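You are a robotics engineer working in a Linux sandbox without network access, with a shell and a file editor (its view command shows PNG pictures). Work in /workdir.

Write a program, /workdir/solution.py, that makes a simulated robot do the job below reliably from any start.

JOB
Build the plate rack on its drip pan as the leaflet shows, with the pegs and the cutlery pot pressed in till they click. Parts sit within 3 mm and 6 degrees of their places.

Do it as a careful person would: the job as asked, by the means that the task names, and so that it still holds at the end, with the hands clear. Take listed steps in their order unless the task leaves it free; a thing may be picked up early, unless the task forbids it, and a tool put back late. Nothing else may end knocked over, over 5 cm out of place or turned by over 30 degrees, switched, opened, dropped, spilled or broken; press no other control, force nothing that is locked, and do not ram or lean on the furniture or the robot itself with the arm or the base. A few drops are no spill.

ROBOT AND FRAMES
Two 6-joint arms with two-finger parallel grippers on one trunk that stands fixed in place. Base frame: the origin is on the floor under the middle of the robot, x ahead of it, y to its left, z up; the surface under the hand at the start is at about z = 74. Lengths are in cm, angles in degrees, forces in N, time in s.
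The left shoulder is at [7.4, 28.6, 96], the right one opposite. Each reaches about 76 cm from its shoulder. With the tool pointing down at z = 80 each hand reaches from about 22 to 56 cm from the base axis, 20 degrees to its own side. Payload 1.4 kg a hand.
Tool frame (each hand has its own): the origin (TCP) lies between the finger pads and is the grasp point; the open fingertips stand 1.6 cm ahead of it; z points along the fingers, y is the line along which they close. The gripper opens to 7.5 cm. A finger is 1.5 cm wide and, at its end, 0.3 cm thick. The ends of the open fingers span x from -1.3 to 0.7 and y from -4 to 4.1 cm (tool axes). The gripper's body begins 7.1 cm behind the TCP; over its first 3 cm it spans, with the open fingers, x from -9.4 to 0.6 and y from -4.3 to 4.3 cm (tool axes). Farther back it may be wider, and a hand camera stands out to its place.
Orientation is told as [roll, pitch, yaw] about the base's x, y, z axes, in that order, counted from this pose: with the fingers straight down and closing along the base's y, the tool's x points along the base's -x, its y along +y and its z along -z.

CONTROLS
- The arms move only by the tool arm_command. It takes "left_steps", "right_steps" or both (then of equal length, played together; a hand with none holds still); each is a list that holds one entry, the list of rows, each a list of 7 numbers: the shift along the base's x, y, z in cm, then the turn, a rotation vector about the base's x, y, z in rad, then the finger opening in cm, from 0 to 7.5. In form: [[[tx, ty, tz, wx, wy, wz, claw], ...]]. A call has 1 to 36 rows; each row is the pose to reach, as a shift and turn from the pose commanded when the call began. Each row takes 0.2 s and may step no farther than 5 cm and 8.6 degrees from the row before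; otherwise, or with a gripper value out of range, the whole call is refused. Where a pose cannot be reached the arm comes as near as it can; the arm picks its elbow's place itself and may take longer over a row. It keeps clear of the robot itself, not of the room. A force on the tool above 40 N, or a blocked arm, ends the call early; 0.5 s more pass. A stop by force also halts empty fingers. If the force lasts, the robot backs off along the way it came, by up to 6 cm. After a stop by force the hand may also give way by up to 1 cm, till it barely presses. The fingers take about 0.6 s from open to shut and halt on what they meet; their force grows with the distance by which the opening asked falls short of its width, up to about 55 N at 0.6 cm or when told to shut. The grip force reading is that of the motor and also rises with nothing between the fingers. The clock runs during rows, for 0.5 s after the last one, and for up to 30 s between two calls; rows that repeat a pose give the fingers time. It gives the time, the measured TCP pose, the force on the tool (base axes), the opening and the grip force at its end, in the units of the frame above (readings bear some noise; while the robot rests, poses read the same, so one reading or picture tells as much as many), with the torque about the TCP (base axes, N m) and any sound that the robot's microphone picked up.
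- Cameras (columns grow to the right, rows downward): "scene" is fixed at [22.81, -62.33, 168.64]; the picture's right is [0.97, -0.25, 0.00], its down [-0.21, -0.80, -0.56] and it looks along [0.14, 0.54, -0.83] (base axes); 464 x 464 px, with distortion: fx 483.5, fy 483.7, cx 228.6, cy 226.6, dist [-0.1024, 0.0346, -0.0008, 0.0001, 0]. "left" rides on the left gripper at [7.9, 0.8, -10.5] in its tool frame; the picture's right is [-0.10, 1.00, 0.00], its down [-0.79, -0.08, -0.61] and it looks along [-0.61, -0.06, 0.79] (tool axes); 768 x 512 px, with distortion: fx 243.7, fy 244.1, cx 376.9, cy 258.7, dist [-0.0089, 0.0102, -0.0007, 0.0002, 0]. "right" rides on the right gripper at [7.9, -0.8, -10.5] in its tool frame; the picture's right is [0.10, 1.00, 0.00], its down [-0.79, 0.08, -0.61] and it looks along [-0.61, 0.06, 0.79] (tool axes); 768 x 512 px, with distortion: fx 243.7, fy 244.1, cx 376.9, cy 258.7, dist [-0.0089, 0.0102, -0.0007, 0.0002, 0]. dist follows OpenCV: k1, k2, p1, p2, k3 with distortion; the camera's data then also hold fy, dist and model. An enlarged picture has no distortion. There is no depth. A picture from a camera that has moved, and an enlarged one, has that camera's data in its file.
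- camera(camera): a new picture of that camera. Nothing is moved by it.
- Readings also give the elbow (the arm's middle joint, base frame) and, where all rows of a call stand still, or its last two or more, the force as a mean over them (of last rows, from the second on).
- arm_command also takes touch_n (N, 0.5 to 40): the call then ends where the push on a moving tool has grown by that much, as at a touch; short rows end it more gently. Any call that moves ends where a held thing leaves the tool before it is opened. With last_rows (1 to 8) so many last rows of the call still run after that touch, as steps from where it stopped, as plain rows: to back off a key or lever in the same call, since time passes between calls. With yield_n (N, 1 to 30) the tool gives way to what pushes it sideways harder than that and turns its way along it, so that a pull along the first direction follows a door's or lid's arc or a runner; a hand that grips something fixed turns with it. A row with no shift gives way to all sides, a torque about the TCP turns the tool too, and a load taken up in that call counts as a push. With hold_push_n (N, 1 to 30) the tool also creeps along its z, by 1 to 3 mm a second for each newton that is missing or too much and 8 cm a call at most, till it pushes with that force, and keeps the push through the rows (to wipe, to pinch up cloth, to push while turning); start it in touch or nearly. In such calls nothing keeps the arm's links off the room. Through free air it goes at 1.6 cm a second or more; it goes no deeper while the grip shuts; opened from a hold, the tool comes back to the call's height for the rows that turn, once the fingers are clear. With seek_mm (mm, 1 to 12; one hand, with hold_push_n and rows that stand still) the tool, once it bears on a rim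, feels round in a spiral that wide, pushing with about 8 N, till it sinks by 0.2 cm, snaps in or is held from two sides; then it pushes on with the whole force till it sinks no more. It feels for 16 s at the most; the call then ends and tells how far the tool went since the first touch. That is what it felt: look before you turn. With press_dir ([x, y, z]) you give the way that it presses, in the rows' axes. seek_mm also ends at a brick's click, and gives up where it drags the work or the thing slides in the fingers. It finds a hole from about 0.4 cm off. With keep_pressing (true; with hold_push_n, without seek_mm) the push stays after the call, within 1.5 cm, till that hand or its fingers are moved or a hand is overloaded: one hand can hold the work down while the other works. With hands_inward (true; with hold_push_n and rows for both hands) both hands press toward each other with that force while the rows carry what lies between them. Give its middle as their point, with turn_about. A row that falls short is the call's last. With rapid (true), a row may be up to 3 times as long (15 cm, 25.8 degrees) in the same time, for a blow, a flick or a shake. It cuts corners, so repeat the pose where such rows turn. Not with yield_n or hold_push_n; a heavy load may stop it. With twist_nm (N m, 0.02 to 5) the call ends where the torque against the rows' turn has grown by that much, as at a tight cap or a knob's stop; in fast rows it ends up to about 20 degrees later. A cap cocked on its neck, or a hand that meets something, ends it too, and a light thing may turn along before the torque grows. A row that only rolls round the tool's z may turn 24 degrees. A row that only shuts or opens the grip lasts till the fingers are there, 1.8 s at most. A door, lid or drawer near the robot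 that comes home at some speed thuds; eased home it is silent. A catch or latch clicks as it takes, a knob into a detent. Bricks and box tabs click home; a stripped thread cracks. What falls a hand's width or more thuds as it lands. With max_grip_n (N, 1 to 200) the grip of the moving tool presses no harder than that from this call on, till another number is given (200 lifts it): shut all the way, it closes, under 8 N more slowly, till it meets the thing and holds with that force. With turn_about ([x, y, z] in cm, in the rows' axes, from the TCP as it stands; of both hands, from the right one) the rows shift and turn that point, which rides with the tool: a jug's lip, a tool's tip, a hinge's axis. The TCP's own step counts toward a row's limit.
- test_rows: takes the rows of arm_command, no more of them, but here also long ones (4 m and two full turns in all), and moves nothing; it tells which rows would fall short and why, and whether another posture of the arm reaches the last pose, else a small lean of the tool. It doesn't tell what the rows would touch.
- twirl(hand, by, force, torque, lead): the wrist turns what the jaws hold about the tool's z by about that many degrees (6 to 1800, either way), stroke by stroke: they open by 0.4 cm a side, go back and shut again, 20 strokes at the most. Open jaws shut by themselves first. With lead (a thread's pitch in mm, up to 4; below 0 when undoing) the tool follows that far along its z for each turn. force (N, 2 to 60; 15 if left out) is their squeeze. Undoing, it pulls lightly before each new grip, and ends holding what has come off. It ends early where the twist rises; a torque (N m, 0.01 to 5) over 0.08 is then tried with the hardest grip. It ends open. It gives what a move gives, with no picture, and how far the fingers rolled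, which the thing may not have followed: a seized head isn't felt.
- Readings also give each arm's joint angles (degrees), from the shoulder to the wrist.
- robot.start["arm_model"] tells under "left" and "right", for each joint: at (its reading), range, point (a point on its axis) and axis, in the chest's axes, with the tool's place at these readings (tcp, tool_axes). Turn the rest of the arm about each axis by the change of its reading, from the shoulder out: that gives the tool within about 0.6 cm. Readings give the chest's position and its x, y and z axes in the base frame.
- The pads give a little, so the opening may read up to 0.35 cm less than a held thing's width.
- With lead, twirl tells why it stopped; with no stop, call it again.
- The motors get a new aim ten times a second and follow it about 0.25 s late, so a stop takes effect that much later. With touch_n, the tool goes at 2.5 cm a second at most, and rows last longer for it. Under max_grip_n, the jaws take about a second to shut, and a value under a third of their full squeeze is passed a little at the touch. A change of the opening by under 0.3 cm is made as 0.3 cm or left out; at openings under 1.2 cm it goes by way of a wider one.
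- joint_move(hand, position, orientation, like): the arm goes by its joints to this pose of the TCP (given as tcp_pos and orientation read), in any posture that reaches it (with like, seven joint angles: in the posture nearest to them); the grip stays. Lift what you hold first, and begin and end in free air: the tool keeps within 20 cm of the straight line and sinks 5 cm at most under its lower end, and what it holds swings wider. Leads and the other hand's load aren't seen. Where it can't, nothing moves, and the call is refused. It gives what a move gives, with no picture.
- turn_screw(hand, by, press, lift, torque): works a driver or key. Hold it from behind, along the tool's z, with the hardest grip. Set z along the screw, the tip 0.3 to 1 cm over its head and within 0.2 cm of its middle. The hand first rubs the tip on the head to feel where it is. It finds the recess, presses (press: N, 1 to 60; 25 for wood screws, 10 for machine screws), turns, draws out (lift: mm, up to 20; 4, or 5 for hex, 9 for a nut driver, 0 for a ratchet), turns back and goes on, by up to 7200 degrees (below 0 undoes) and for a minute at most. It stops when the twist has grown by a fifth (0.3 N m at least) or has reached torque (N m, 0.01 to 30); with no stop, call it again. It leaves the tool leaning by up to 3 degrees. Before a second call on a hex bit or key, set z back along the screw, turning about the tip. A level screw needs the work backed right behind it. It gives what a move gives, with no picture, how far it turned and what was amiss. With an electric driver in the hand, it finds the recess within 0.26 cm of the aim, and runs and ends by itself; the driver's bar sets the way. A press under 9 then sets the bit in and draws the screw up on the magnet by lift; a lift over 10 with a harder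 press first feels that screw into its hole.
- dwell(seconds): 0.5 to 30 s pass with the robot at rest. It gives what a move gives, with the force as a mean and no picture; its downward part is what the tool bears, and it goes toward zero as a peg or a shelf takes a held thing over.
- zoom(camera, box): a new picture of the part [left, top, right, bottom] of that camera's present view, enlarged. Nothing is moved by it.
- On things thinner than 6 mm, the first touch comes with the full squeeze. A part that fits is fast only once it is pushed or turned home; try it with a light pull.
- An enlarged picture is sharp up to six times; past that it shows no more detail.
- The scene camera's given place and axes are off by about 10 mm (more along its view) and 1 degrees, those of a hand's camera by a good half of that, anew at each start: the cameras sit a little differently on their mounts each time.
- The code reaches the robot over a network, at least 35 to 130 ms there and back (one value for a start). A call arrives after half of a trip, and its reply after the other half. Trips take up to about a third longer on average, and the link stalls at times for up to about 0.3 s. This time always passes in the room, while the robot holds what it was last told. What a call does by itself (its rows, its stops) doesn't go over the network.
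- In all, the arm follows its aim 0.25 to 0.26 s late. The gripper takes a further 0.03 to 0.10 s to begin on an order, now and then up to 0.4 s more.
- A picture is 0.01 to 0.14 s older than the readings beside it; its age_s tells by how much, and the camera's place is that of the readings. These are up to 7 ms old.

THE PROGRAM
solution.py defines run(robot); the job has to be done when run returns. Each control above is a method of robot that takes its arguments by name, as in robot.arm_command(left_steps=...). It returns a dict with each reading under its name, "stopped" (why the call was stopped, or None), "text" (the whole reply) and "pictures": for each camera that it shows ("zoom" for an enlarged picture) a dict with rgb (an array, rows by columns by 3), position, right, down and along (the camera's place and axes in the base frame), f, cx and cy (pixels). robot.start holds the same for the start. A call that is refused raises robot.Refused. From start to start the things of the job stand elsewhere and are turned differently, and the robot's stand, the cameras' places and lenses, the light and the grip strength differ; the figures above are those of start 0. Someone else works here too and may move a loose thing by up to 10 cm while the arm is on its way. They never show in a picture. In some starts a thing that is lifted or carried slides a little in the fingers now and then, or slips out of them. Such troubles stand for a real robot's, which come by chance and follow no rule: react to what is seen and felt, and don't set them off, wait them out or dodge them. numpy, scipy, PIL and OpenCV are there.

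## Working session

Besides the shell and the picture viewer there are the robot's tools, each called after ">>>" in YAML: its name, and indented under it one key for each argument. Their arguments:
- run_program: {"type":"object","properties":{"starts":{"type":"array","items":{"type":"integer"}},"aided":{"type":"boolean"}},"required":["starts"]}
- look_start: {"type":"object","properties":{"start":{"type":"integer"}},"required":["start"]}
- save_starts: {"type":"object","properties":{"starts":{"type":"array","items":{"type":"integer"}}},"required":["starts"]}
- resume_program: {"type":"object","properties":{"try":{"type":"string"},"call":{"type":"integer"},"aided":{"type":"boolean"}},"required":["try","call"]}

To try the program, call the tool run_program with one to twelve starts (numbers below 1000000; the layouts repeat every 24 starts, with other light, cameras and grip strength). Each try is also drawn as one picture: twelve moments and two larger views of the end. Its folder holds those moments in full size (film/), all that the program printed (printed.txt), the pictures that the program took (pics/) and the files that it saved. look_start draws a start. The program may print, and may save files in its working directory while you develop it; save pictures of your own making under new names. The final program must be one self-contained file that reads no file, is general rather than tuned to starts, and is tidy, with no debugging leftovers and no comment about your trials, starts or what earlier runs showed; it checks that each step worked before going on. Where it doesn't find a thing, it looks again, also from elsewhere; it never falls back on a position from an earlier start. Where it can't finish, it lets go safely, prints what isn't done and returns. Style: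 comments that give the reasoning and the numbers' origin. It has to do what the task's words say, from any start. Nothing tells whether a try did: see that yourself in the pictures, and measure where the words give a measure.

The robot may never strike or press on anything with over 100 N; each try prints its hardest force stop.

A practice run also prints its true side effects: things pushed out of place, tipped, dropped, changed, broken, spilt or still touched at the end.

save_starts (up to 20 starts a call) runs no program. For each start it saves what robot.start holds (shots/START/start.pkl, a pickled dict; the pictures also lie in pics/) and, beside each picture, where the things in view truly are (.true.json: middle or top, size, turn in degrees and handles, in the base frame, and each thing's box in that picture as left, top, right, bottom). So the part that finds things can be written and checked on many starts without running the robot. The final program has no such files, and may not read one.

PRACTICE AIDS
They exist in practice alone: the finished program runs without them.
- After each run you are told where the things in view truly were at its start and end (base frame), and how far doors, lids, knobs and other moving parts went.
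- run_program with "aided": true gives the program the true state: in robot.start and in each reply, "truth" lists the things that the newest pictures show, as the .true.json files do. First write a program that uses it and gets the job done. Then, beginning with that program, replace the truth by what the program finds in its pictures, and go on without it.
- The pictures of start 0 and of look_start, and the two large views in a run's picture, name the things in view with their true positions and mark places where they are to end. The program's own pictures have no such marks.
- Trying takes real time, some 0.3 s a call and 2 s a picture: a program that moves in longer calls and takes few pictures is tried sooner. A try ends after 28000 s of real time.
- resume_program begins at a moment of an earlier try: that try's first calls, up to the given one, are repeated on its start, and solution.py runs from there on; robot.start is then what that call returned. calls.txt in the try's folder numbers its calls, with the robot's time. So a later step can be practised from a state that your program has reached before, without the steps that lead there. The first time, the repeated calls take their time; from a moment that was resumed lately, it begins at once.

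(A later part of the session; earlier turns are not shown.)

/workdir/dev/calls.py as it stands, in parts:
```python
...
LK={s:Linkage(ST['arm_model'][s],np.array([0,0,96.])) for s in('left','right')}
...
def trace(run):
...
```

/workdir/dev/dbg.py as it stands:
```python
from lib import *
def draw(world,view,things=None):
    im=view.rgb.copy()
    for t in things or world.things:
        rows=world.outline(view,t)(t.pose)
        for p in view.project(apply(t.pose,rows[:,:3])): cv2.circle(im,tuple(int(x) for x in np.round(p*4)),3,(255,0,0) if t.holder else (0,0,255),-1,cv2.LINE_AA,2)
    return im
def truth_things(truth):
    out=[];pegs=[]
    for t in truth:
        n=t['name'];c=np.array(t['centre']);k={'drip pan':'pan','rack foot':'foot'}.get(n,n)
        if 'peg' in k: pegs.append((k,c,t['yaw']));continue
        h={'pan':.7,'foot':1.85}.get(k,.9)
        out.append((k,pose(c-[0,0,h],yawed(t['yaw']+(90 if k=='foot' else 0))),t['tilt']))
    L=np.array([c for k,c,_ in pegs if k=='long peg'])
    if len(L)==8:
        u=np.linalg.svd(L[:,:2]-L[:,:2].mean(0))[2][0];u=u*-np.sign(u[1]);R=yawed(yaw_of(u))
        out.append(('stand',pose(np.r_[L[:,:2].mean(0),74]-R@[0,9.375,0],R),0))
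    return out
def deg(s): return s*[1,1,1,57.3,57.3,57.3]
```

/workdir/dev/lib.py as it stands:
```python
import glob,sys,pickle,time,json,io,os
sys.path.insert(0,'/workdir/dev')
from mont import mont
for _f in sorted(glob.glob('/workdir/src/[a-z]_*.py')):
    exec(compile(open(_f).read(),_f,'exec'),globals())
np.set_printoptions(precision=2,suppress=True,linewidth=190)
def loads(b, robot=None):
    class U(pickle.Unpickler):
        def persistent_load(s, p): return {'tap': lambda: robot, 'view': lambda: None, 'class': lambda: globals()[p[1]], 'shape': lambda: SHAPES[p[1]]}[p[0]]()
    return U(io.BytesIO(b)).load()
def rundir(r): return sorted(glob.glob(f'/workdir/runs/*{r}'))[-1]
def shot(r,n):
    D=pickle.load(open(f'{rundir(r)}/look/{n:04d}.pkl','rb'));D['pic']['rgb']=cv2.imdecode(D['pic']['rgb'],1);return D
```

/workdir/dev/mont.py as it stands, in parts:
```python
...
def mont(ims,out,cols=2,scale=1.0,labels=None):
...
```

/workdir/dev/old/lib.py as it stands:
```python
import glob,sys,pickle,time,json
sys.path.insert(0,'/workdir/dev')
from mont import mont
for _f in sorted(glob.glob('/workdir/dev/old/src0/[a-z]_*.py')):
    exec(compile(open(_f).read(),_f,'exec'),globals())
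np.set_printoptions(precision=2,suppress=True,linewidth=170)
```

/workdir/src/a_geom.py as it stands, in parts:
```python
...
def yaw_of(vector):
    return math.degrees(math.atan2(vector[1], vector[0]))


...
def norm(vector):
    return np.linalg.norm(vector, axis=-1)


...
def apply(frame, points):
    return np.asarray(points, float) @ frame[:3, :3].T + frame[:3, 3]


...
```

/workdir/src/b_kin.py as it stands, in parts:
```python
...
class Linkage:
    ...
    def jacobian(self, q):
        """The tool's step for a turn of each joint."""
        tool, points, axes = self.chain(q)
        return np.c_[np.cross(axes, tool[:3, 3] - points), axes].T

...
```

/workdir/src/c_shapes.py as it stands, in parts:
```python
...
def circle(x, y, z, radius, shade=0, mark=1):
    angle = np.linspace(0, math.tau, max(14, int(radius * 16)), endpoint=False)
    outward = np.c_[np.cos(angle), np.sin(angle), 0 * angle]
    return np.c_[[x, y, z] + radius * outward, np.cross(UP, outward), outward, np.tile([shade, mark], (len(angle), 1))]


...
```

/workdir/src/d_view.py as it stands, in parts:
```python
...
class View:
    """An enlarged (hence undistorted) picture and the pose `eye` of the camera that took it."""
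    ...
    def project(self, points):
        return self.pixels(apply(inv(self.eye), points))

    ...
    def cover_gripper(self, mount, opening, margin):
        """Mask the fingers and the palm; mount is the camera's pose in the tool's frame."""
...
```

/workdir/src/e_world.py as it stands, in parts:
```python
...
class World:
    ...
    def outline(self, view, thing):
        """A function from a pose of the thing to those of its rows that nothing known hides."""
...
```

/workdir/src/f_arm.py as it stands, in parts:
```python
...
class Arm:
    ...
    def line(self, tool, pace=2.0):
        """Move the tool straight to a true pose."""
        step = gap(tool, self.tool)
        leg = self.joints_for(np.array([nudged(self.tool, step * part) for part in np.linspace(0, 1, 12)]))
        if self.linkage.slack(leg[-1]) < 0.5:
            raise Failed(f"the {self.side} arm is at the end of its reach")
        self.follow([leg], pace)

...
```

View /workdir/tmp/a.png

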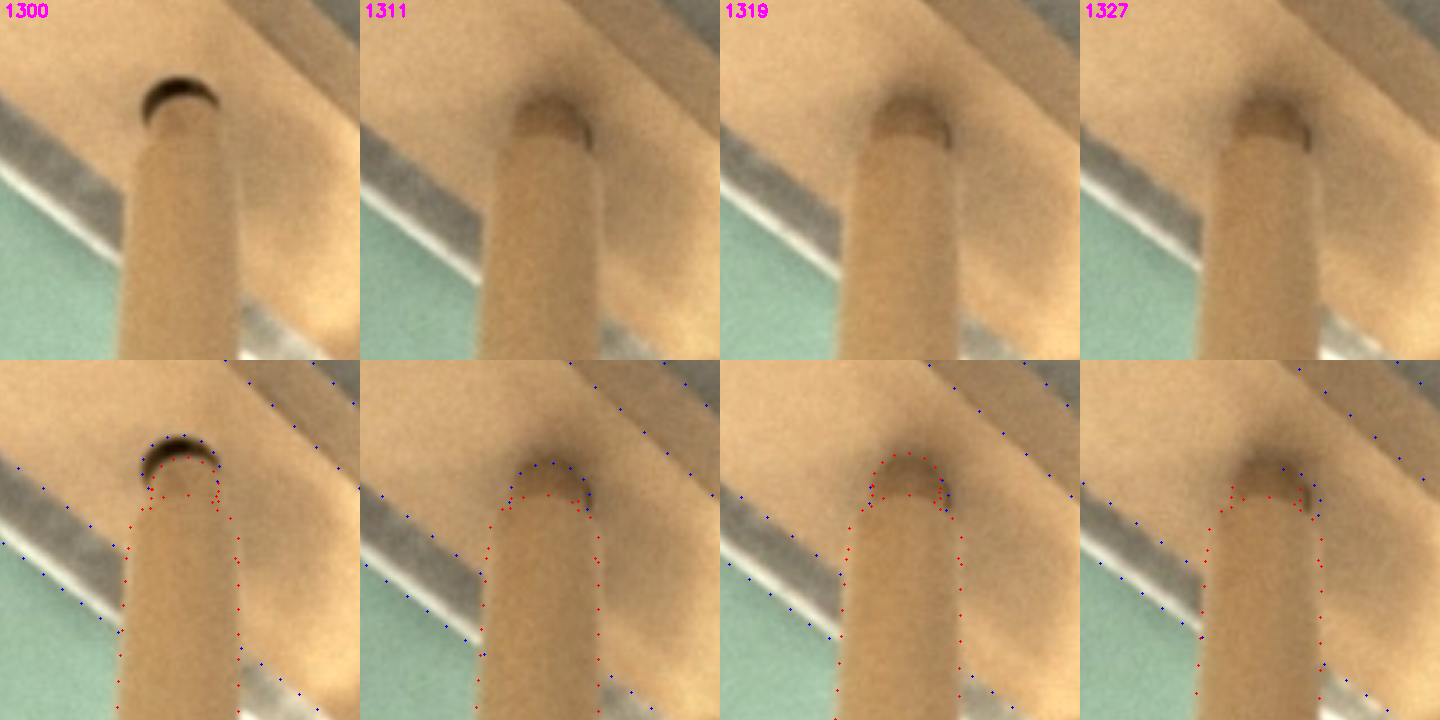

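```bash
cd /workdir; ls . dev tmp | head -150; grep -ln "seek_mm" -r dev runs/*/*.py runs/*/calls.txt 2>/dev/null
```

```text
.:
dev
pics
runs
shots
solution.py
src
start0
tmp

dev:
__pycache__
build.py
calls.py
crop.py
dbg.py
exp_build1.py
exp_press1.py
exp_step.py
exp_survey.py
harness.py
hooks.py
layouts.py
lib.py
mont.py
old
scan.py
surv.py
t_find.py

tmp:
a.png
b4.txt
c.py
crop.py
f0.png
f1.png
f10.png
f11.png
f2.png
f3.png
f4.png
f5.png
f6.png
f7.png
f8.png
f9.png
fing.pkl
j
lay.py
mem.log
o1
o2
p1.png
p2.png
pot0.pkl
pot1.pkl
pot10.pkl
pot11.pkl
pot2.pkl
pot3.pkl
pot4.pkl
pot5.pkl
pot6.pkl
pot7.pkl
pot8.pkl
pot9.pkl
s1.py
s10.py
s11.py
s12.py
s2.py
s3.py
s4.py
s5.py
s6.py
s7.py
s8.py
s9.py
scenes.png
t.py
t1.py
t2.py
t3.py
world0.pkl
world1.pkl
world10.pkl
world11.pkl
world2.pkl
world3.pkl
world4.pkl
world5.pkl
world6.pkl
world7.pkl
world8.pkl
world9.pkl
```

```bash
cd /workdir; ls dev/old; grep -rn "hold_push\|seek\|touch_n" dev runs/*/calls.txt --include=* -l | head; cat dev/exp_press1.py | head -80; for r in runs/00[7-9]* runs/01[0-2]*; do echo $r; ls $r | tr '\n' ' '; echo; done; head -c 1500 runs/012_start1/printed.txt
```

```text
arm0.py
base.py
bundle0.py
bundle1.py
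fit0.py
lib.py
model1.py
mont.py
ortho.py
src0
import sys; sys.path.insert(0,'/workdir/dev')
from harness import *
import lib
def run(robot):
    install();robot=Tap(robot)
    try: main(robot)
    except Exception: both(traceback.format_exc()[-900:])
    finish()
def main(robot):
    job=restore(robot,'/workdir/runs/010_start1/look/0262.pkl');w=job.world;L,R=job.arms;pan=job.pan
    rails=sorted([t for t in w.things if 'rail' in t.kind],key=lambda t:-t.frame[0,3])
    def err(t,goal): return deg(gap(t.pose,goal))
    slots=list(STAND_SLOTS)
    for slot,rail,x,below in((4,0,-7.5,1.5),(5,0,-2.5,4),(6,0,2.5,4),(8,2,-7.5,0),(9,2,-2.5,0)):
        kind,(sx,sy)=STAND_SLOTS[slot];slots.remove(STAND_SLOTS[slot]);job.stand.shape=stand_shape(slots)
        if below: HANDLING[kind]=Handling(1.3,1.9,ROUND,3.0,rod_grasps([10.4-below],PEG_LEANS))
        t=w.spawn(kind,job.stand,pose((sx,sy,COLLAR_TOP)),spread(.04,1));rail=rails[rail]
        x*=np.sign(rail.frame[:3,0]@pan.frame[:3,0]);local=pose((x,0,RAIL[2]))
        arm,grasp,spin=job.choose(t,rail.frame@local);goal=lambda:aligned(rail.frame@local,2,UP)@spin
        both('==',t.kind,arm.side,grasp[:3,3],grasp[:3,2])
        job.pick(arm,t,grasp);say('  inhand',deg(gap(inv(t.frame),grasp)),arm.width)
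        job.travel(arm,raised(goal(),3.5)@inv(t.frame))
        job.look(arm,WIDE);arm.line(raised(goal(),1.7)@inv(t.frame))
        for attempt in range(3):
            for k in range(4):
                job.look(arm,CLOSE);e=gap(t.pose@pose((0,0,-TENON)),raised(goal(),.4));say('  line',deg(e))
                if norm(e[:2])<.05: break
                for j in range(3):
                    arm.settle(raised(goal(),1.7)@inv(t.frame),apply(t.frame,[(0,0,-TENON)]),.04,1)
                    e=gap(t.pose@pose((0,0,-TENON)),raised(goal(),.4));say('    settle',deg(e))
                    if norm(e[:2])<.04: break
            arm.heard='';aim=arm.read;top=arm.read
            for k in range(8):
                why=arm.send([[0,0,-.07*i,0,0,0] for i in(1,2,3,3,3)]);aim=raised(aim,-.21)
                say(f'  [{robot.n}] down',err(t,goal()),'F',arm.force.round(1),'lag',deg(gap(aim,arm.read)))
                if arm.read[2,3]-aim[2,3]>.2 or arm.force[2]>5: break
            arm.unsettle(.5,2);job.look(arm,CLOSE);say('  touch',err(t,goal()))
            if err(t,goal())[2]<1.1: break
            arm.line(raised(goal(),2.5)@inv(t.frame));arm.line(raised(goal(),1.7)@inv(t.frame))
        slide=in_axes(inv(t.frame))@spread((.1,.02,.1),(.2,2,.2))@in_axes(inv(t.frame)).T
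        for force in (5,8,11,14,17,20,23,26,29,32):
            h=err(t,goal())[2]
            aim=arm.push(aim,raised(goal(),h)@inv(t.frame),force,t.pose[:3,3])
            e0=err(t,goal());arm.unsettle(.7,2);w.loosen([t],slide);job.look(arm,CLOSE)
            say(f'  [{robot.n}] push {force} pre',e0,'post',err(t,goal()),'F',arm.force.round(1),'inhand',deg(gap(inv(t.frame),grasp))[3:])
            if 'click' in arm.heard: break
        h=err(t,goal())[2];aim=arm.push(aim,raised(goal(),h)@inv(t.frame),0,t.pose[:3,3])
        arm.unsettle(0,2);job.look(arm,CLOSE);say('  relaxed',err(t,goal()),arm.force,'sag',np.degrees(arm.errors[SAG]))
        job.let_go(arm,t);job.look(arm,CLOSE);both(t.kind,'left',err(t,goal()),robot.t,'click' in arm.heard,force)
runs/007_start8
calls.txt film film.png log.pkl pics printed.txt solution.py 
runs/008_start8
calls.txt film film.png log.pkl pics printed.txt solution.py 
runs/009_start4
calls.txt film film.png log.pkl pics printed.txt solution.py 
runs/010_start1
calls.pkl calls.txt film film.png log.txt look pics printed.txt solution.py 
runs/011_start1
calls.pkl calls.txt film film.png log.txt look pics printed.txt solution.py 
runs/012_start1
calls.pkl calls.txt film film.png log.txt look pics printed.txt solution.py 
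== long peg left [0.  0.  8.9] [ 0.38  0.43 -0.82]
long peg left [ 0.22 -0.08 -0.15 -0.83 -2.1   0.36] 336.0 False 32
== long peg right [0.  0.  6.4] [-0.06  0.57 -0.82]
long peg left [ 0.25  0.37 -0.22  0.29 -0.88  0.16] 412.4 False 32
== long peg right [0.  0.  6.4] [-0.04  0.42 -0.91]
Traceback (most recent call last):
  File "solution.py", line 6, in run
    try: main(robot)
         ~~~~^^^^^^^
  File "solution.py", line 21, in main
    job.pick(arm,t,grasp);say('  inhand',deg(gap(inv(t.frame),grasp)),arm.width)
    ~~~~~~~~^^^^^^^^^^^^^
  File "/workdir/src/j_job.py", line 74, in pick
    self.travel(arm, raised(thing.frame @ grasp, how.lift))
    ~~~~~~~~~~~^^^^^^^^^^^^^^^^^^^^^^^^^^^^^^^^^^^^^^^^^^^^
  File "/workdir/src/j_job.py", line 33, in travel
    arm.follow(self.room().route(arm, goal, balls))
               ~~~~~~~~~~~~~~~~~^^^^^^^^^^^^^^^^^^
  File "/workdir/src/g_plan.py", line 84, in route
    raise Failed(f"the {arm.side} arm finds no free way")
lib.Failed: the right arm finds no free way
```

```bash
cd /workdir; cat dev/exp_step.py; python dev/calls.py 014_start2 400 470 | cut -c1-150; python dev/calls.py 014_start2 900 930 | cut -c1-150
```

```text
def run(robot):
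    tap=Tap(robot);job=Job(tap);out=[]
    arm=job.arms[0];sd=int(os.getcwd().split('start')[1])
    T={1:tool_pose([42,25,96],-5,25),2:tool_pose([58,0,92],-30,42),4:tool_pose([42,25,96],-5,25)}[sd]
    job.travel(arm,T)
    def rec(tag,r):
        out.append((tag,r['t'],np.array(r['left_tcp_pos']),np.array(r['left_orientation']),np.array(r['left_joint angles']),r.get('left_mean force') or r['left_ft_force'],r['left_torque']))
    def go(step,rows=1,tag=''):
        s=np.r_[step,0,0,0][:6];r=tap.arm_command(left_steps=[[[*map(float,s),7.5]]*rows]);rec((tag,tuple(step),rows),r)
    def dw(s=.5): rec(('dwell',),tap.dwell(seconds=s))
    dw();dw();dw();dw(2)
    if sd!=4:
        for ax in range(3):
            e=np.eye(3)[ax]
            for k in range(8): go(.05*e,1,'fine')
            dw()
            for k in range(10): go(-.05*e,1,'fine')
            dw()
            for sg in (1,-1,1,-1):
                go(.5*sg*e,1,'big');dw();dw()
    else:
        for k in range(5): go([0,0,0],1,'zero')
        for k in range(3): go([0,0,0],8,'zero')
        for k in range(5):
            go([0,0,1],1,'up');go([0,0,-1],1,'down');dw();dw()
        for k in range(4):
            go([0,0,1],5,'up');go([0,0,-1],5,'down');dw()
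        for k in range(4):
            go([1,1,0],1,'out');r=tap.arm_command(left_steps=[[[-p,-p,0,0,0,0,7.5] for p in (.3,.6,.8,.9,.95,1,1,1)]]);rec(('slow',(-1,-1,0),8),r);dw()
    pickle.dump(out,open('out.pkl','wb'))
400 7 dcmd  0.20 11.28 -7.85 -3.11  0.00 -0.34 | dq  0.33 10.66 -6.17 -3.56 -0.07 -0.29 | lag -0.07  1.03 -1.98  0.88  0.20 -0.43
402 3 dcmd -0.22  0.47 -0.62 -0.32 -0.10 -0.06 | dq -0.21  1.40 -3.04  0.95  0.06 -0.14 | lag -0.07  0.09  0.44 -0.39  0.04 -0.35
403 3 dcmd -0.00 -0.94  2.41 -1.27 -0.15  0.11 | dq -0.08 -0.45  2.12 -1.27  0.04 -0.06 | lag  0.00 -0.40  0.72 -0.39 -0.15 -0.18
404 3 dcmd  0.07 -0.52  0.32 -0.00 -0.19  0.19 | dq  0.12 -0.44  0.64 -0.41 -0.11  0.02 | lag -0.04 -0.48  0.40  0.01 -0.24 -0.00
406 3 dcmd -0.02 -0.62  0.29 -0.07  0.15 -0.02 | dq -0.02 -1.12  1.26 -0.24  0.02 -0.01 | lag -0.04  0.01 -0.56  0.18 -0.11 -0.01
407 3 dcmd -0.00  0.51 -0.96  0.17  0.12  0.02 | dq -0.04  0.27 -1.17  0.20  0.04 -0.01 | lag -0.00  0.25 -0.35  0.15 -0.03  0.02
408 3 dcmd  0.03  0.24  0.24 -0.03  0.06  0.04 | dq  0.05  0.28  0.19 -0.07 -0.05  0.03 | lag -0.02  0.21 -0.30  0.19  0.08  0.03
410 3 dcmd -0.01 -0.33  0.78 -0.57  0.21 -0.12 | dq  0.01  0.03 -0.05  0.02 -0.01  0.01 | lag -0.04 -0.15  0.53 -0.40  0.30 -0.10
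411 3 dcmd -0.02 -0.34  0.81 -0.57  0.21 -0.12 | dq -0.01 -0.10  0.79 -0.28  0.23 -0.16 | lag -0.05 -0.39  0.55 -0.70  0.27 -0.05
412 3 dcmd -0.02 -0.24  0.03 -0.30 -0.04  0.05 | dq -0.11 -0.18  0.30 -0.52  0.22  0.00 | lag  0.05 -0.46  0.28 -0.47  0.02  0.00
414 3 dcmd -0.08 -0.20  0.11 -0.14 -0.52  0.05 | dq  0.08 -0.33  0.20 -0.30 -0.55  0.07 | lag -0.11 -0.33  0.19 -0.32  0.05 -0.02
415 3 dcmd -0.15  0.12 -0.08  0.16  0.05 -0.01 | dq -0.15 -0.23  0.67 -0.43  0.04 -0.04 | lag -0.11  0.02 -0.56  0.28  0.06  0.01
417 3 dcmd -0.06  0.12 -0.13  0.09 -0.07 -0.06 | dq -0.18 -0.15  0.32 -0.06  0.15 -0.06 | lag  0.01  0.30 -1.02  0.43 -0.17  0.01
418 3 dcmd  0.14  0.28 -0.47  0.16 -0.19  0.01 | dq  0.13  0.13 -0.20 -0.05 -0.19  0.10 | lag  0.01  0.44 -1.29  0.64 -0.17 -0.08
419 3 dcmd  0.01  0.11  0.26 -0.33  0.01 -0.05 | dq  0.01  0.04  0.01 -0.24  0.07 -0.06 | lag  0.01  0.51 -1.03  0.55 -0.23 -0.06
420 3 dcmd  0.01  0.09  0.24 -0.17 -0.02 -0.01 | dq -0.04  0.26 -0.01 -0.05  0.06  0.04 | lag  0.07  0.34 -0.78  0.44 -0.31 -0.11
421 3 dcmd  0.04 -0.03  0.53 -0.45 -0.05 -0.03 | dq  0.01 -0.17  0.44 -0.36  0.06 -0.06 | lag  0.10  0.48 -0.69  0.35 -0.42 -0.07
422 3 dcmd  0.04  0.08  0.29 -0.27 -0.08  0.02 | dq  0.13  0.31 -0.48  0.27 -0.12  0.02 | lag  0.01  0.25  0.09 -0.18 -0.38 -0.07
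424 4 dcmd -0.07  0.14 -5.13  5.08  0.04  0.04 | dq -0.17  0.06 -4.64  4.48  0.05 -0.05 | lag  0.10  0.32 -0.40  0.42 -0.39  0.01
426 3 dcmd  0.20 -1.32  5.79 -4.83  0.27 -0.09 | dq  0.25 -0.92  5.65 -4.32 -0.05  0.03 | lag  0.06 -0.07 -0.26 -0.09 -0.07 -0.11
428 3 dcmd -0.09 -0.31  0.59 -0.95  0.24 -0.10 | dq -0.06 -0.15  0.32 -0.95  0.21 -0.17 | lag  0.03 -0.23  0.01 -0.09 -0.04 -0.04
429 3 dcmd -0.03 -0.16  0.27  0.01  0.03  0.08 | dq -0.13 -0.36  0.76 -0.10  0.11 -0.03 | lag  0.13 -0.03 -0.48  0.02 -0.12  0.07
430 3 dcmd  0.10  0.21 -0.50  0.12 -0.08  0.12 | dq  0.14  0.10 -1.03  0.12 -0.10  0.05 | lag  0.09  0.08  0.05  0.01 -0.10  0.13
432 4 dcmd -0.08  0.07  0.85 -0.23 -0.08  0.01 | dq -0.04 -0.02  1.45 -0.82  0.11 -0.05 | lag  0.05  0.17 -0.55  0.60 -0.29  0.20
433 3 dcmd -0.03  0.08 -0.61  0.59 -0.18  0.08 | dq -0.08 -0.01 -0.42  0.31 -0.15  0.16 | lag  0.10  0.26 -0.74  0.87 -0.31  0.11
434 3 dcmd  0.05  0.09 -0.19  0.27 -0.02 -0.08 | dq  0.14  0.18 -0.74  0.76 -0.07 -0.05 | lag  0.01  0.17 -0.19  0.37 -0.26  0.08
436 3 dcmd  0.13 -0.27  0.71 -0.75  0.20 -0.05 | dq  0.09 -0.08  0.60 -0.12  0.09 -0.02 | lag  0.05 -0.02 -0.07 -0.26 -0.16  0.05
437 3 dcmd  0.02 -0.18  0.10 -0.62  0.10 -0.03 | dq  0.09 -0.18  0.70 -1.13 -0.18  0.01 | lag -0.02 -0.01 -0.68  0.25  0.12  0.01
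438 3 dcmd -0.09  0.02 -0.62  0.52  0.26 -0.03 | dq  0.01 -0.05 -1.05  0.40 -0.08  0.02 | lag -0.11  0.06 -0.25  0.38  0.46 -0.04
440 3 dcmd  0.01 -0.07  0.56  0.06  0.39 -0.09 | dq -0.14  0.13  0.13  0.47  0.91 -0.05 | lag  0.04 -0.14  0.18 -0.03 -0.05 -0.08
441 3 dcmd  0.13 -0.19  0.43 -0.41 -0.53 -0.03 | dq  0.17 -0.08  0.67 -0.30 -0.36  0.04 | lag  0.00 -0.25 -0.06 -0.13 -0.22 -0.15
442 3 dcmd -0.06 -0.09 -0.25 -0.10 -0.18 -0.06 | dq -0.04 -0.09 -0.36 -0.05 -0.32 -0.16 | lag -0.02 -0.25  0.04 -0.18 -0.09 -0.06
444 3 dcmd  0.00 -0.21  0.40 -0.33  0.12  0.03 | dq -0.03 -0.03  0.15 -0.11  0.12 -0.02 | lag  0.02 -0.43  0.30 -0.40 -0.10 -0.00
445 3 dcmd  0.01 -0.16  0.25 -0.22 -0.01  0.07 | dq  0.08 -0.39  0.78 -0.40 -0.15  0.06 | lag -0.05 -0.20 -0.23 -0.22  0.04  0.01
446 3 dcmd -0.08  0.24 -0.53  0.18  0.13  0.02 | dq -0.18 -0.13 -0.01 -0.36  0.20  0.03 | lag  0.05  0.17 -0.75  0.32 -0.02  0.00
447 3 dcmd  0.05  0.25 -0.09  0.09 -0.04  0.00 | dq  0.04  0.06 -0.31  0.26  0.04 -0.04 | lag  0.06  0.36 -0.53  0.15 -0.11  0.05
448 3 dcmd  0.02  0.20 -0.01  0.05 -0.07  0.03 | dq -0.02 -0.01  0.23 -0.02 -0.06  0.05 | lag  0.10  0.57 -0.77  0.23 -0.12  0.03
450 4 dcmd -0.05  0.07 -4.96  4.96  0.03  0.02 | dq -0.03 -0.10 -4.25  3.86  0.10 -0.07 | lag  0.08  0.73 -1.47  1.33 -0.20  0.13
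452 4 dcmd -0.16  0.26  4.26 -3.51 -0.55  0.00 | dq -0.08  1.06  2.84 -2.03 -0.58  0.18 | lag -0.01 -0.07 -0.06 -0.15 -0.16 -0.04
454 3 dcmd -0.12  0.20 -0.36 -0.71  0.15 -0.12 | dq -0.18  0.05 -0.42 -0.72  0.16 -0.10 | lag  0.05  0.07 -0.00 -0.14 -0.17 -0.06
455 3 dcmd  0.07  0.14  0.05  0.02  0.03 -0.01 | dq  0.08  0.04  0.51 -0.26 -0.06  0.05 | lag  0.04  0.17 -0.46  0.13 -0.08 -0.13
456 3 dcmd  0.00  0.09 -0.46  0.28  0.12 -0.06 | dq -0.02  0.03 -0.09  0.07  0.02 -0.02 | lag  0.06  0.24 -0.82  0.34  0.02 -0.17
458 3 dcmd  0.04  0.02 -0.25  0.10  0.07 -0.10 | dq  0.03  0.01 -0.95  0.15  0.15 -0.10 | lag  0.07  0.25 -0.12  0.30 -0.05 -0.17
459 4 dcmd  0.02  0.01  0.70 -0.04 -0.05  0.01 | dq  0.06  0.08  0.84 -0.02 -0.07  0.02 | lag  0.03  0.19 -0.27  0.28 -0.03 -0.18
460 3 dcmd -0.03 -0.08 -0.14 -0.02  0.05 -0.01 | dq -0.06  0.01 -0.06  0.06  0.04 -0.04 | lag  0.07  0.10 -0.35  0.20 -0.02 -0.14
462 3 dcmd  0.04 -0.15  0.11 -0.23  0.00  0.01 | dq  0.12  0.08 -0.71  0.33 -0.07  0.09 | lag -0.01 -0.13  0.47 -0.36  0.06 -0.22
463 3 dcmd -0.07 -0.23  0.81 -0.55  0.09 -0.07 | dq -0.09 -0.03  0.65 -0.22  0.05 -0.08 | lag  0.01 -0.33  0.63 -0.69  0.10 -0.21
464 3 dcmd  0.03 -0.20  0.16 -0.34  0.06  0.01 | dq  0.03 -0.39  0.85 -0.75  0.03 -0.11 | lag  0.01 -0.14 -0.07 -0.28  0.13 -0.09
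466 3 dcmd  0.01  0.17 -0.64  0.33  0.00  0.08 | dq -0.11  0.05 -0.82  0.07  0.13  0.02 | lag  0.12 -0.01  0.11 -0.02  0.00 -0.03
467 3 dcmd  0.12  0.12  0.18  0.26 -0.11  0.07 | dq  0.21  0.00  0.56  0.04 -0.13 -0.01 | lag  0.03  0.11 -0.26  0.20  0.02  0.05
468 3 dcmd -0.08  0.12 -0.38  0.22  0.03  0.09 | dq -0.06  0.13 -0.63  0.20  0.05 -0.04 | lag  0.01  0.10 -0.02  0.22  0.00  0.17
470 3 dcmd -0.01 -0.09  0.60 -0.21 -0.02  0.08 | dq -0.05  0.19 -0.04  0.35  0.05  0.02 | lag  0.06 -0.19  0.63 -0.35 -0.07  0.24
[42.5  58.86 46.56 32.19  5.65 -1.26] [ 0.   14.09  6.33  1.01 -0.04 -0.  ]
901 4 dcmd -0.05 -0.91 -3.40  4.39  0.07  0.01 | dq -0.02 -0.31 -3.49  3.90  0.01 -0.02 | lag -0.02 -0.27 -0.23  0.42  0.15 -0.09
903 3 dcmd  0.03  0.08  2.24 -2.55  0.14 -0.04 | dq -0.09 -0.06  2.14 -1.88  0.26 -0.07 | lag  0.10 -0.12 -0.14 -0.25  0.03 -0.06
905 4 dcmd  0.41  0.33  0.32 -0.65  0.02  0.17 | dq  0.35 -0.02  0.22 -0.61  0.17  0.04 | lag  0.17  0.23 -0.04 -0.29 -0.12  0.08
906 3 dcmd  0.05  0.36  0.09 -0.06 -0.20  0.14 | dq  0.01  0.14  0.70 -0.64 -0.10  0.00 | lag  0.22  0.45 -0.65  0.29 -0.22  0.21
907 3 dcmd  0.04  0.22 -0.60  0.56 -0.14  0.14 | dq  0.09  0.19 -0.20 -0.09  0.01 -0.01 | lag  0.17  0.47 -1.05  0.94 -0.36  0.36
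909 3 dcmd -0.02  0.19 -0.60  0.57 -0.27  0.17 | dq  0.08  0.34 -1.09  0.85 -0.35  0.06 | lag  0.07  0.32 -0.56  0.66 -0.28  0.46
910 3 dcmd -0.11 -0.17  0.52 -0.29  0.06  0.11 | dq -0.07  0.17 -0.10  0.32 -0.04  0.18 | lag  0.02 -0.02  0.05  0.05 -0.19  0.39
911 3 dcmd -0.06 -0.34  0.62 -0.61  0.08 -0.07 | dq -0.22 -0.13  0.56 -0.23  0.11 -0.01 | lag  0.19 -0.23  0.11 -0.33 -0.22  0.33
913 3 dcmd -0.05  0.05 -0.71  0.30  0.02 -0.11 | dq -0.01 -0.11 -0.46  0.17  0.00 -0.01 | lag  0.14 -0.06 -0.14 -0.20 -0.21  0.23
914 3 dcmd -0.04  0.17 -0.23  0.13  0.00 -0.10 | dq  0.00 -0.01 -0.01  0.02  0.00  0.00 | lag  0.11  0.11 -0.36 -0.09 -0.20  0.12
915 3 dcmd -0.03  0.17 -0.21  0.11 -0.00 -0.10 | dq -0.01  0.12 -0.47 -0.05 -0.16  0.07 | lag  0.09  0.17 -0.10  0.07 -0.04 -0.05
917 3 dcmd -0.03  0.14  0.27  0.18  0.14 -0.18 | dq  0.04 -0.11  0.86 -0.14  0.04 -0.04 | lag  0.01  0.42 -0.68  0.38  0.06 -0.19
918 3 dcmd -0.06  0.25 -0.58  0.31  0.09 -0.14 | dq -0.03  0.30 -0.62  0.02 -0.08 -0.03 | lag -0.01  0.38 -0.64  0.67  0.23 -0.30
919 3 dcmd -0.02 -0.05  0.05  0.28  0.16 -0.11 | dq -0.11  0.30 -0.49  0.80  0.33 -0.17 | lag  0.08  0.04 -0.10  0.15  0.06 -0.24
921 3 dcmd  0.05 -0.36  0.50 -0.56 -0.09  0.02 | dq  0.08 -0.13  0.06 -0.04 -0.05  0.07 | lag  0.04 -0.20  0.34 -0.37  0.02 -0.28
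922 3 dcmd -0.02 -0.23  0.44 -0.52 -0.05 -0.04 | dq  0.02 -0.31  1.27 -1.25 -0.01  0.01 | lag -0.00 -0.11 -0.48  0.36 -0.01 -0.34
923 3 dcmd -0.03  0.09 -0.82  0.73 -0.06 -0.05 | dq -0.09 -0.11 -0.60  0.31  0.05 -0.07 | lag  0.06  0.09 -0.71  0.78 -0.13 -0.31
924 3 dcmd  0.04  0.18  0.08 -0.02 -0.08  0.02 | dq -0.01  0.03  0.10  0.08  0.00 -0.01 | lag  0.10  0.25 -0.72  0.68 -0.21 -0.29
925 3 dcmd  0.05  0.20  0.10 -0.18 -0.08  0.02 | dq  0.11  0.19 -0.49  0.51 -0.21  0.01 | lag  0.04  0.26 -0.13 -0.01 -0.09 -0.28
926 3 dcmd -0.02  0.08  0.37 -0.45  0.04  0.02 | dq -0.03  0.03  0.51 -0.24 -0.04  0.05 | lag  0.05  0.31 -0.27 -0.21 -0.01 -0.32
927 3 dcmd  0.01  0.17  0.30 -0.63  0.05 -0.01 | dq  0.01  0.30 -0.27  0.17 -0.01  0.01 | lag  0.05  0.18  0.30 -1.01  0.05 -0.35
928 3 dcmd  0.00  0.04  0.57 -0.90  0.05 -0.02 | dq -0.02 -0.22  0.70 -0.67  0.19 -0.25 | lag  0.07  0.44  0.17 -1.24 -0.08 -0.11
930 4 dcmd -0.03 -0.89 -3.43  4.36  0.01  0.09 | dq -0.02 -0.28 -2.87  2.84 -0.05  0.06 | lag  0.06 -0.17 -0.39  0.27 -0.02 -0.09
[35.24 44.   68.97 29.12  3.31  0.11] [ 0.   12.46  6.17  0.92 -0.02 -0.  ]
```

```bash
cd /workdir; cat > tmp/lagfit.py <<'E'
import sys;sys.path.insert(0,'/workdir/dev')
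from calls import *
D=np.degrees;R=[]
for run in ['014_start1','014_start2','014_start4']:
    T=trace(run)
    for s in LK:
        t=[x for x in T if x['s']==s]
        for p,c in zip(t,t[1:]):
            if abs(c['F'][2])<3.5 and abs(p['F'][2])<3.5 and norm(c['step'])>0 and norm(c['step'][:3])<1.0:
                R.append((run[-1]+s[0],D(p['qc']-p['q']),D(c['qc']-p['qc']),D(c['qc']-c['q']),c['q'],LK[s].jacobian(c['q'])))
print(len(R))
im=np.full((2*330,3*420,3),255,np.uint8);col={'1l':(255,0,0),'1r':(0,0,255),'2l':(0,160,0),'2r':(200,0,200),'4l':(0,180,180),'4r':(0,0,0)}
for j in range(6):
    sc=[300,150,70,70,150,200][j];ox,oy=j%3*420+210,j//3*330+165
    cv2.line(im,(ox-200,oy),(ox+200,oy),(200,200,200));cv2.line(im,(ox,oy-160),(ox,oy+160),(200,200,200));cv2.line(im,(ox-150,oy+150),(ox+150,oy-150),(200,200,200))
    cv2.putText(im,f'j{j} {200/sc:.2f}deg half',(ox-200,oy-140),0,.5,(0,0,0))
    for k,l0,d,l1,q,J in R:
        x,y=(l0+d)[j]*sc,l1[j]*sc
        if abs(x)<205 and abs(y)<160: cv2.circle(im,(int(ox+x),int(oy-y)),1,col[k],-1)
cv2.imwrite('tmp/a.png',im)
for k in col:
    r=[x for x in R if x[0]==k]
    if len(r)<20: continue
    L0,Dd,L1=(np.array([x[5]@np.radians(x[i]) for x in r])*[1,1,1,57.3,57.3,57.3] for i in(1,2,3))
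    print(k,len(r),'mean lag',L1.mean(0),'sd',L1.std(0))
    for a in range(6):
        A=np.c_[L0[:,a],Dd[:,a],np.ones(len(r))];c=np.linalg.lstsq(A,L1[:,a],rcond=None)[0];print('   ',a,c,'res %.3f'%(L1[:,a]-A@c).std(),end='')
    print()
pickle.dump(R,open('tmp/lag.pkl','wb'))
E
python tmp/lagfit.py
```

```text
747
1l 102 mean lag [ 0.07  0.03 -0.03 -0.06 -0.07  0.12] sd [0.07 0.06 0.11 0.21 0.2  0.17]
    0 [0.49 0.06 0.03] res 0.056    1 [0.53 0.02 0.02] res 0.050    2 [0.45 0.27 0.02] res 0.065    3 [ 0.68  0.57 -0.  ] res 0.107    4 [ 0.5   0.41 -0.03] res 0.137    5 [0.68 0.28 0.04] res 0.104
1r 111 mean lag [-0.01 -0.01  0.   -0.04 -0.06  0.05] sd [0.07 0.08 0.14 0.23 0.18 0.18]
    0 [ 0.38  0.01 -0.01] res 0.062    1 [ 0.43 -0.09 -0.01] res 0.070    2 [0.26 0.19 0.01] res 0.122    3 [ 0.54  0.27 -0.03] res 0.168    4 [ 0.42  0.18 -0.03] res 0.153    5 [0.73 0.45 0.01] res 0.094
2l 155 mean lag [ 0.11 -0.   -0.02 -0.06 -0.16  0.01] sd [0.06 0.06 0.13 0.19 0.2  0.15]
    0 [ 0.33 -0.09  0.07] res 0.062    1 [ 0.64 -0.13 -0.  ] res 0.048    2 [0.45 0.16 0.  ] res 0.102    3 [ 0.73  0.39 -0.02] res 0.110    4 [ 0.5   0.29 -0.07] res 0.142    5 [0.57 0.38 0.  ] res 0.096
2r 267 mean lag [ 0.03  0.07  0.08  0.   -0.16  0.01] sd [0.08 0.07 0.17 0.25 0.25 0.18]
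    0 [ 0.47 -0.01  0.02] res 0.068    1 [ 0.55 -0.    0.03] res 0.062    2 [0.45 0.07 0.04] res 0.150    3 [ 0.55  0.38 -0.01] res 0.162    4 [ 0.49  0.32 -0.07] res 0.183    5 [ 0.66  0.43 -0.  ] res 0.098
4l 112 mean lag [ 0.04 -0.02 -0.01 -0.06 -0.26 -0.04] sd [0.09 0.09 0.14 0.21 0.23 0.17]
    0 [ 0.42 -0.06  0.03] res 0.081    1 [ 0.7  -0.02 -0.01] res 0.064    2 [0.56 0.24 0.02] res 0.092    3 [ 0.8   0.14 -0.  ] res 0.103    4 [ 0.7   0.17 -0.08] res 0.159    5 [ 0.49  0.46 -0.03] res 0.107
```

View /workdir/tmp/a.png

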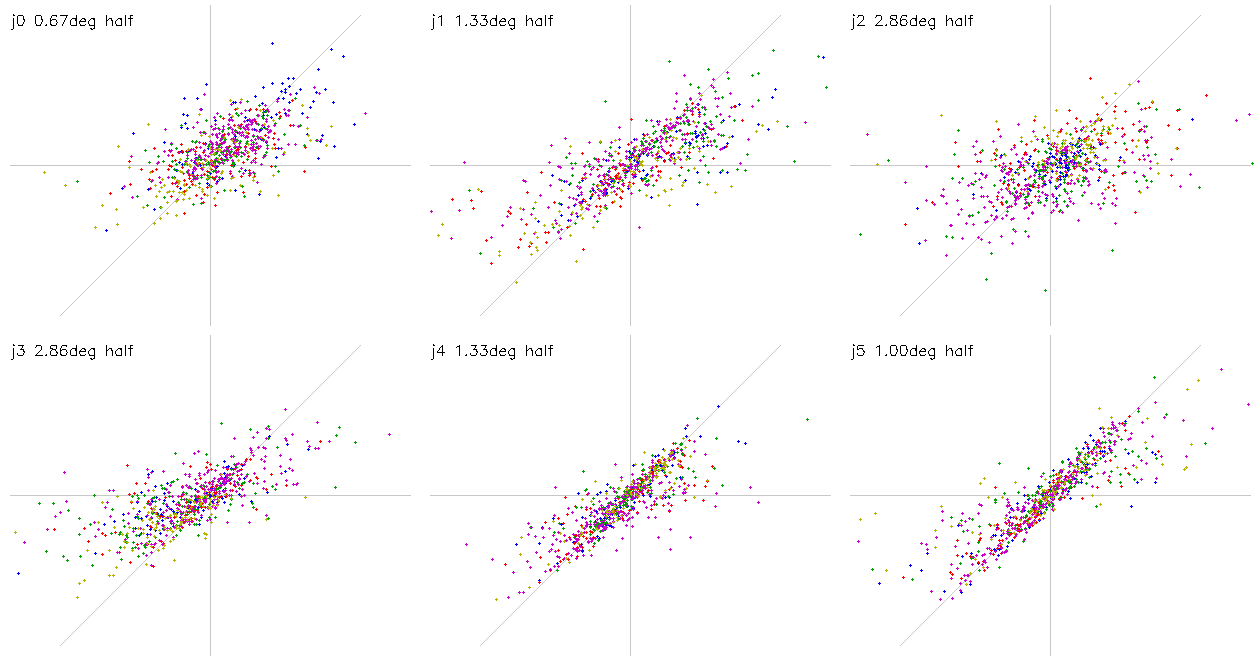

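```bash
cd /workdir; sed -n 36,100p runs/014_start2/log.txt | cut -c1-170 | grep -v settle
```

```text
  [47] look l pa+86/86:0.15 pl+76/61:0.10 fo+64/61:0.09 fo+69/67:0.14
  [50] look l pa+80/80:0.08 pl+89/89:0.02 pl+80/73:0.02 fo+67/63:0.05 fo*+74/71:0.05
   pick -> None inhand [ 0.05 -0.   -0.12 -1.32 -0.22 -0.09] w 2.32 
   fetch -> foot  
[50] t90 fit left foot foot
  [52] look l pa+80/80:0.21 st+73/74:0.17 pl+83/74:0.19 pl+81/78:0.04 fo+64/63:0.07 fo*+74/66:0.02
[53] t95 line_up left foot foot [0. 0. 0.]
  [54] look l pa+77/77:0.09 st+58/58:0.05 pl+74/74:0.08 pl+84/75:0.02 fo+70/43:0.05 fo*+72/62:0.00
  [58] look l pa+75/75:0.08 pl+86/86:0.03 pl+82/76:0.01 fo+71/71:0.03 fo*+73/64:0.01
   line_up -> None [[-0.07, -0.05, 0.77], [-0.07, -0.06, 0.75]] tilt 0.1 F [-2.1  0.8 -0.1] 
[58] t99 lower left foot foot [0. 0. 0.]
  [62] look l pa+76/76:0.07 pl+87/87:0.05 pl+82/76:0.01 fo+73/73:0.03 fo*+73/63:0.01
   lower -> False [[-0.07, -0.06, 0.7], [-0.07, -0.06, 0.61]] tilt 0.4 F [-3.1  1.1  7.6] 
  [64] look l pa+76/76:0.15 st+61/61:0.04 pl+77/71:0.04 pl+82/75:0.02 fo+64/45:0.03 fo*+71/63:0.01
[65] t106 line_up left foot foot [0. 0. 0.]
  [66] look l pa+76/76:0.09 st+60/60:0.03 pl+82/83:0.01 pl+84/75:0.02 fo+71/49:0.03 fo*+72/64:0.01
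  [68] look l pa+75/75:0.06 pl+87/87:0.03 pl+83/77:0.00 fo+75/75:0.02 fo*+73/64:0.01
   line_up -> None [[0.02, -0.05, 0.81], [0.02, -0.05, 0.83]] tilt 0.1 F [ 0.1 -0.7  0.2] 
[68] t108 lower left foot foot [0. 0. 0.]
  [73] look l pa+75/75:0.18 pl+87/87:0.03 pl+83/77:0.01 fo+73/73:0.03 fo*+69/58:0.01
   lower -> False [[-0.02, -0.07, 0.64], [-0.02, -0.08, 0.62]] tilt 0.1 F [-3.5  0.9 13.9] 
  [75] look l pa+76/76:0.22 st+60/60:0.01 pl+71/71:0.11 pl+82/76:0.03 fo+67/52:0.03 fo*+71/63:0.02
[76] t116 line_up left foot foot [ 0.17 -0.02  0.  ]
  [77] look l pa+76/76:0.11 pl+83/83:0.02 pl+84/77:0.02 fo+72/51:0.02 fo*+71/61:0.00
  [81] look l pa+76/76:0.05 pl+83/83:0.04 pl+83/76:0.00 fo+72/72:0.01 fo*+70/60:0.00
   line_up -> None [[0.11, -0.01, 0.82], [0.11, -0.03, 0.78]] tilt 0.2 F [-2.9 -0.8 -0.9] 
[81] t120 lower left foot foot [ 0.17 -0.02  0.  ]
  [86] look l pa+75/75:0.13 pl+87/87:0.07 pl+85/77:0.00 fo+73/73:0.02 fo*+69/60:0.01
   lower -> False [[0.24, -0.01, 0.45], [0.24, -0.02, 0.56]] tilt 0.4 F [-3.1  0.7  6.3] 
  [88] look l pa+75/75:0.15 st+62/62:0.04 pl+75/70:0.07 pl+82/74:0.02 fo+64/50:0.02 fo*+70/61:0.01
[89] t128 line_up left foot foot [-0.17  0.02  0.  ]
  [90] look l pa+77/77:0.05 st+60/60:0.01 pl+84/83:0.05 pl+85/75:0.01 fo+73/52:0.01 fo*+71/62:0.01
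  [94] look l pa+76/76:0.08 pl+84/84:0.06 pl+82/76:0.01 fo+69/45:0.01 fo*+71/61:0.01
  [96] look l pa+75/75:0.04 pl+86/86:0.05 pl+82/76:0.01 fo+73/44:0.02 fo*+70/60:0.01
  [99] look l pa+76/76:0.03 pl+87/87:0.03 pl+83/77:0.00 fo+72/45:0.01 fo*+71/60:0.01
  [101] look l pa+76/76:0.02 pl+87/87:0.00 pl+83/76:0.00 fo+71/49:0.01 fo*+69/61:0.01
   line_up -> None [[-0.08, 0.02, 0.87], [-0.08, 0.04, 0.93]] tilt 0.2 F [-1.8  0.5 -0.4] 
[104] t142 lower left foot foot [-0.17  0.02  0.  ]
  [109] look l pa+76/76:0.17 pl+86/86:0.01 pl+83/76:0.01 fo+74/47:0.02 fo*+68/62:0.01
   lower -> False [[-0.23, -0.05, 0.72], [-0.23, -0.02, 0.63]] tilt 0.3 F [-1.2  0.7 13.5] 
  [111] look l pa+77/77:0.16 st+62/62:0.02 pl+73/69:0.09 pl+82/75:0.03 fo+66/49:0.02 fo*+69/63:0.01
[112] t150 line_up left foot foot [0.02 0.17 0.  ]
  [113] look l pa+76/76:0.05 pl+82/80:0.04 pl+85/76:0.01 fo+71/50:0.01 fo*+69/64:0.01
  [117] look l pa+75/75:0.10 pl+87/87:0.05 pl+85/76:0.00 fo+72/45:0.02 fo*+69/62:0.01
  [120] look l pa+74/74:0.04 pl+85/81:0.02 pl+83/77:0.01 fo+71/47:0.01 fo*+69/63:0.01
   line_up -> None [[-0.0, 0.14, 0.81], [-0.0, 0.15, 0.81]] tilt 0.1 F [-1.   0.3 -1.4] 
[120] t156 lower left foot foot [0.02 0.17 0.  ]
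  [127] look l pa+74/74:0.18 pl+84/84:0.10 pl+84/77:0.00 fo+71/71:0.02 fo*+67/62:0.02
   lower -> True [[-0.04, 0.15, 0.09], [-0.04, 0.16, 0.07]] tilt 0.3 F [-0.7  0.3  8.3] 
  [130] look l pa+73/73:0.06 st+70/70:0.05 pl+83/75:0.05 pl+82/79:0.02 fo+60/55:0.03 fo+72/63:0.06
   fit -> None [[-0.02, 0.1, 0.03], [-0.02, 0.12, 0.02]] tilt 0.0 F  cpu 5
[130] t166 fetch right foot
[130] t166 choose right foot
```

```bash
cd /workdir; cat > tmp/big.py <<'E'
import sys;sys.path.insert(0,'/workdir/dev')
from dbg import *
# big.py run n [scale] [l t r b]
run=sys.argv[1];sc=float(sys.argv[3]) if len(sys.argv)>3 else 2;ims=[]
for n in map(int,sys.argv[2].split(',')):
    D=shot(run,n);job=loads(D['post']);arm=[a for a in job.arms if a.side==D['side']][0]
    v=View(D['pic'],arm.eye);v.arm=arm;v.cover_gripper(arm.mount,arm.width,.2)
    l,t,r,b=map(int,sys.argv[4:8]) if len(sys.argv)>4 else (0,0,*v.size)
    M=np.float32([[sc,0,-l*sc+(sc-1)/2],[0,sc,-t*sc+(sc-1)/2]])
    o=cv2.warpAffine(v.rgb,M,(int((r-l)*sc),int((b-t)*sc)),flags=cv2.INTER_CUBIC)
    for th in job.world.things:
        rows=job.world.outline(v,th)(th.pose)
        for p in v.project(apply(th.pose,rows[:,:3])): cv2.circle(o,tuple(int(x) for x in np.round(M@np.r_[p,1])),1,(255,0,0) if th.holder else (0,0,255),-1)
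    ims.append(o)
mont(ims,'/workdir/tmp/a.png',1 if len(ims)==1 else 2,1,sys.argv[2].split(','))
E
python tmp/big.py 014_start2 68 2; python - <<'E'
import sys;sys.path.insert(0,'/workdir/dev')
from dbg import *
for n in (68,130,250):
  try:
    D=shot('014_start2',n);job=loads(D['post']);print(job.pan.frame[:3,3],yaw_of(job.pan.frame[:,0]),[(t['name'],t['centre'],t['yaw']) for t in D['truth'] if 'pan' in t['name'] or 'foot' in t['name']]);print([t.frame[:3,3] for t in job.pan.riders])
  except Exception as e: print(e)
E
```

```text
[44.8  10.94 74.03] -90.17423299448198 [('drip pan', [45.2, 10.7, 74.7], -90.0), ('rack foot', [45.3, 22.5, 77.0], 90.0), ('rack foot', [35.1, 36.4, 76.6], -87.0)]
[]
[44.82 10.94 74.04] -90.19431575730468 [('drip pan', [45.2, 10.7, 74.7], -90.0), ('rack foot', [45.2, 22.7, 76.2], 90.0), ('rack foot', [35.1, 36.4, 76.6], -87.0)]
[]
[Errno 2] No such file or directory: '/workdir/runs/014_start2/look/0250.pkl'
```

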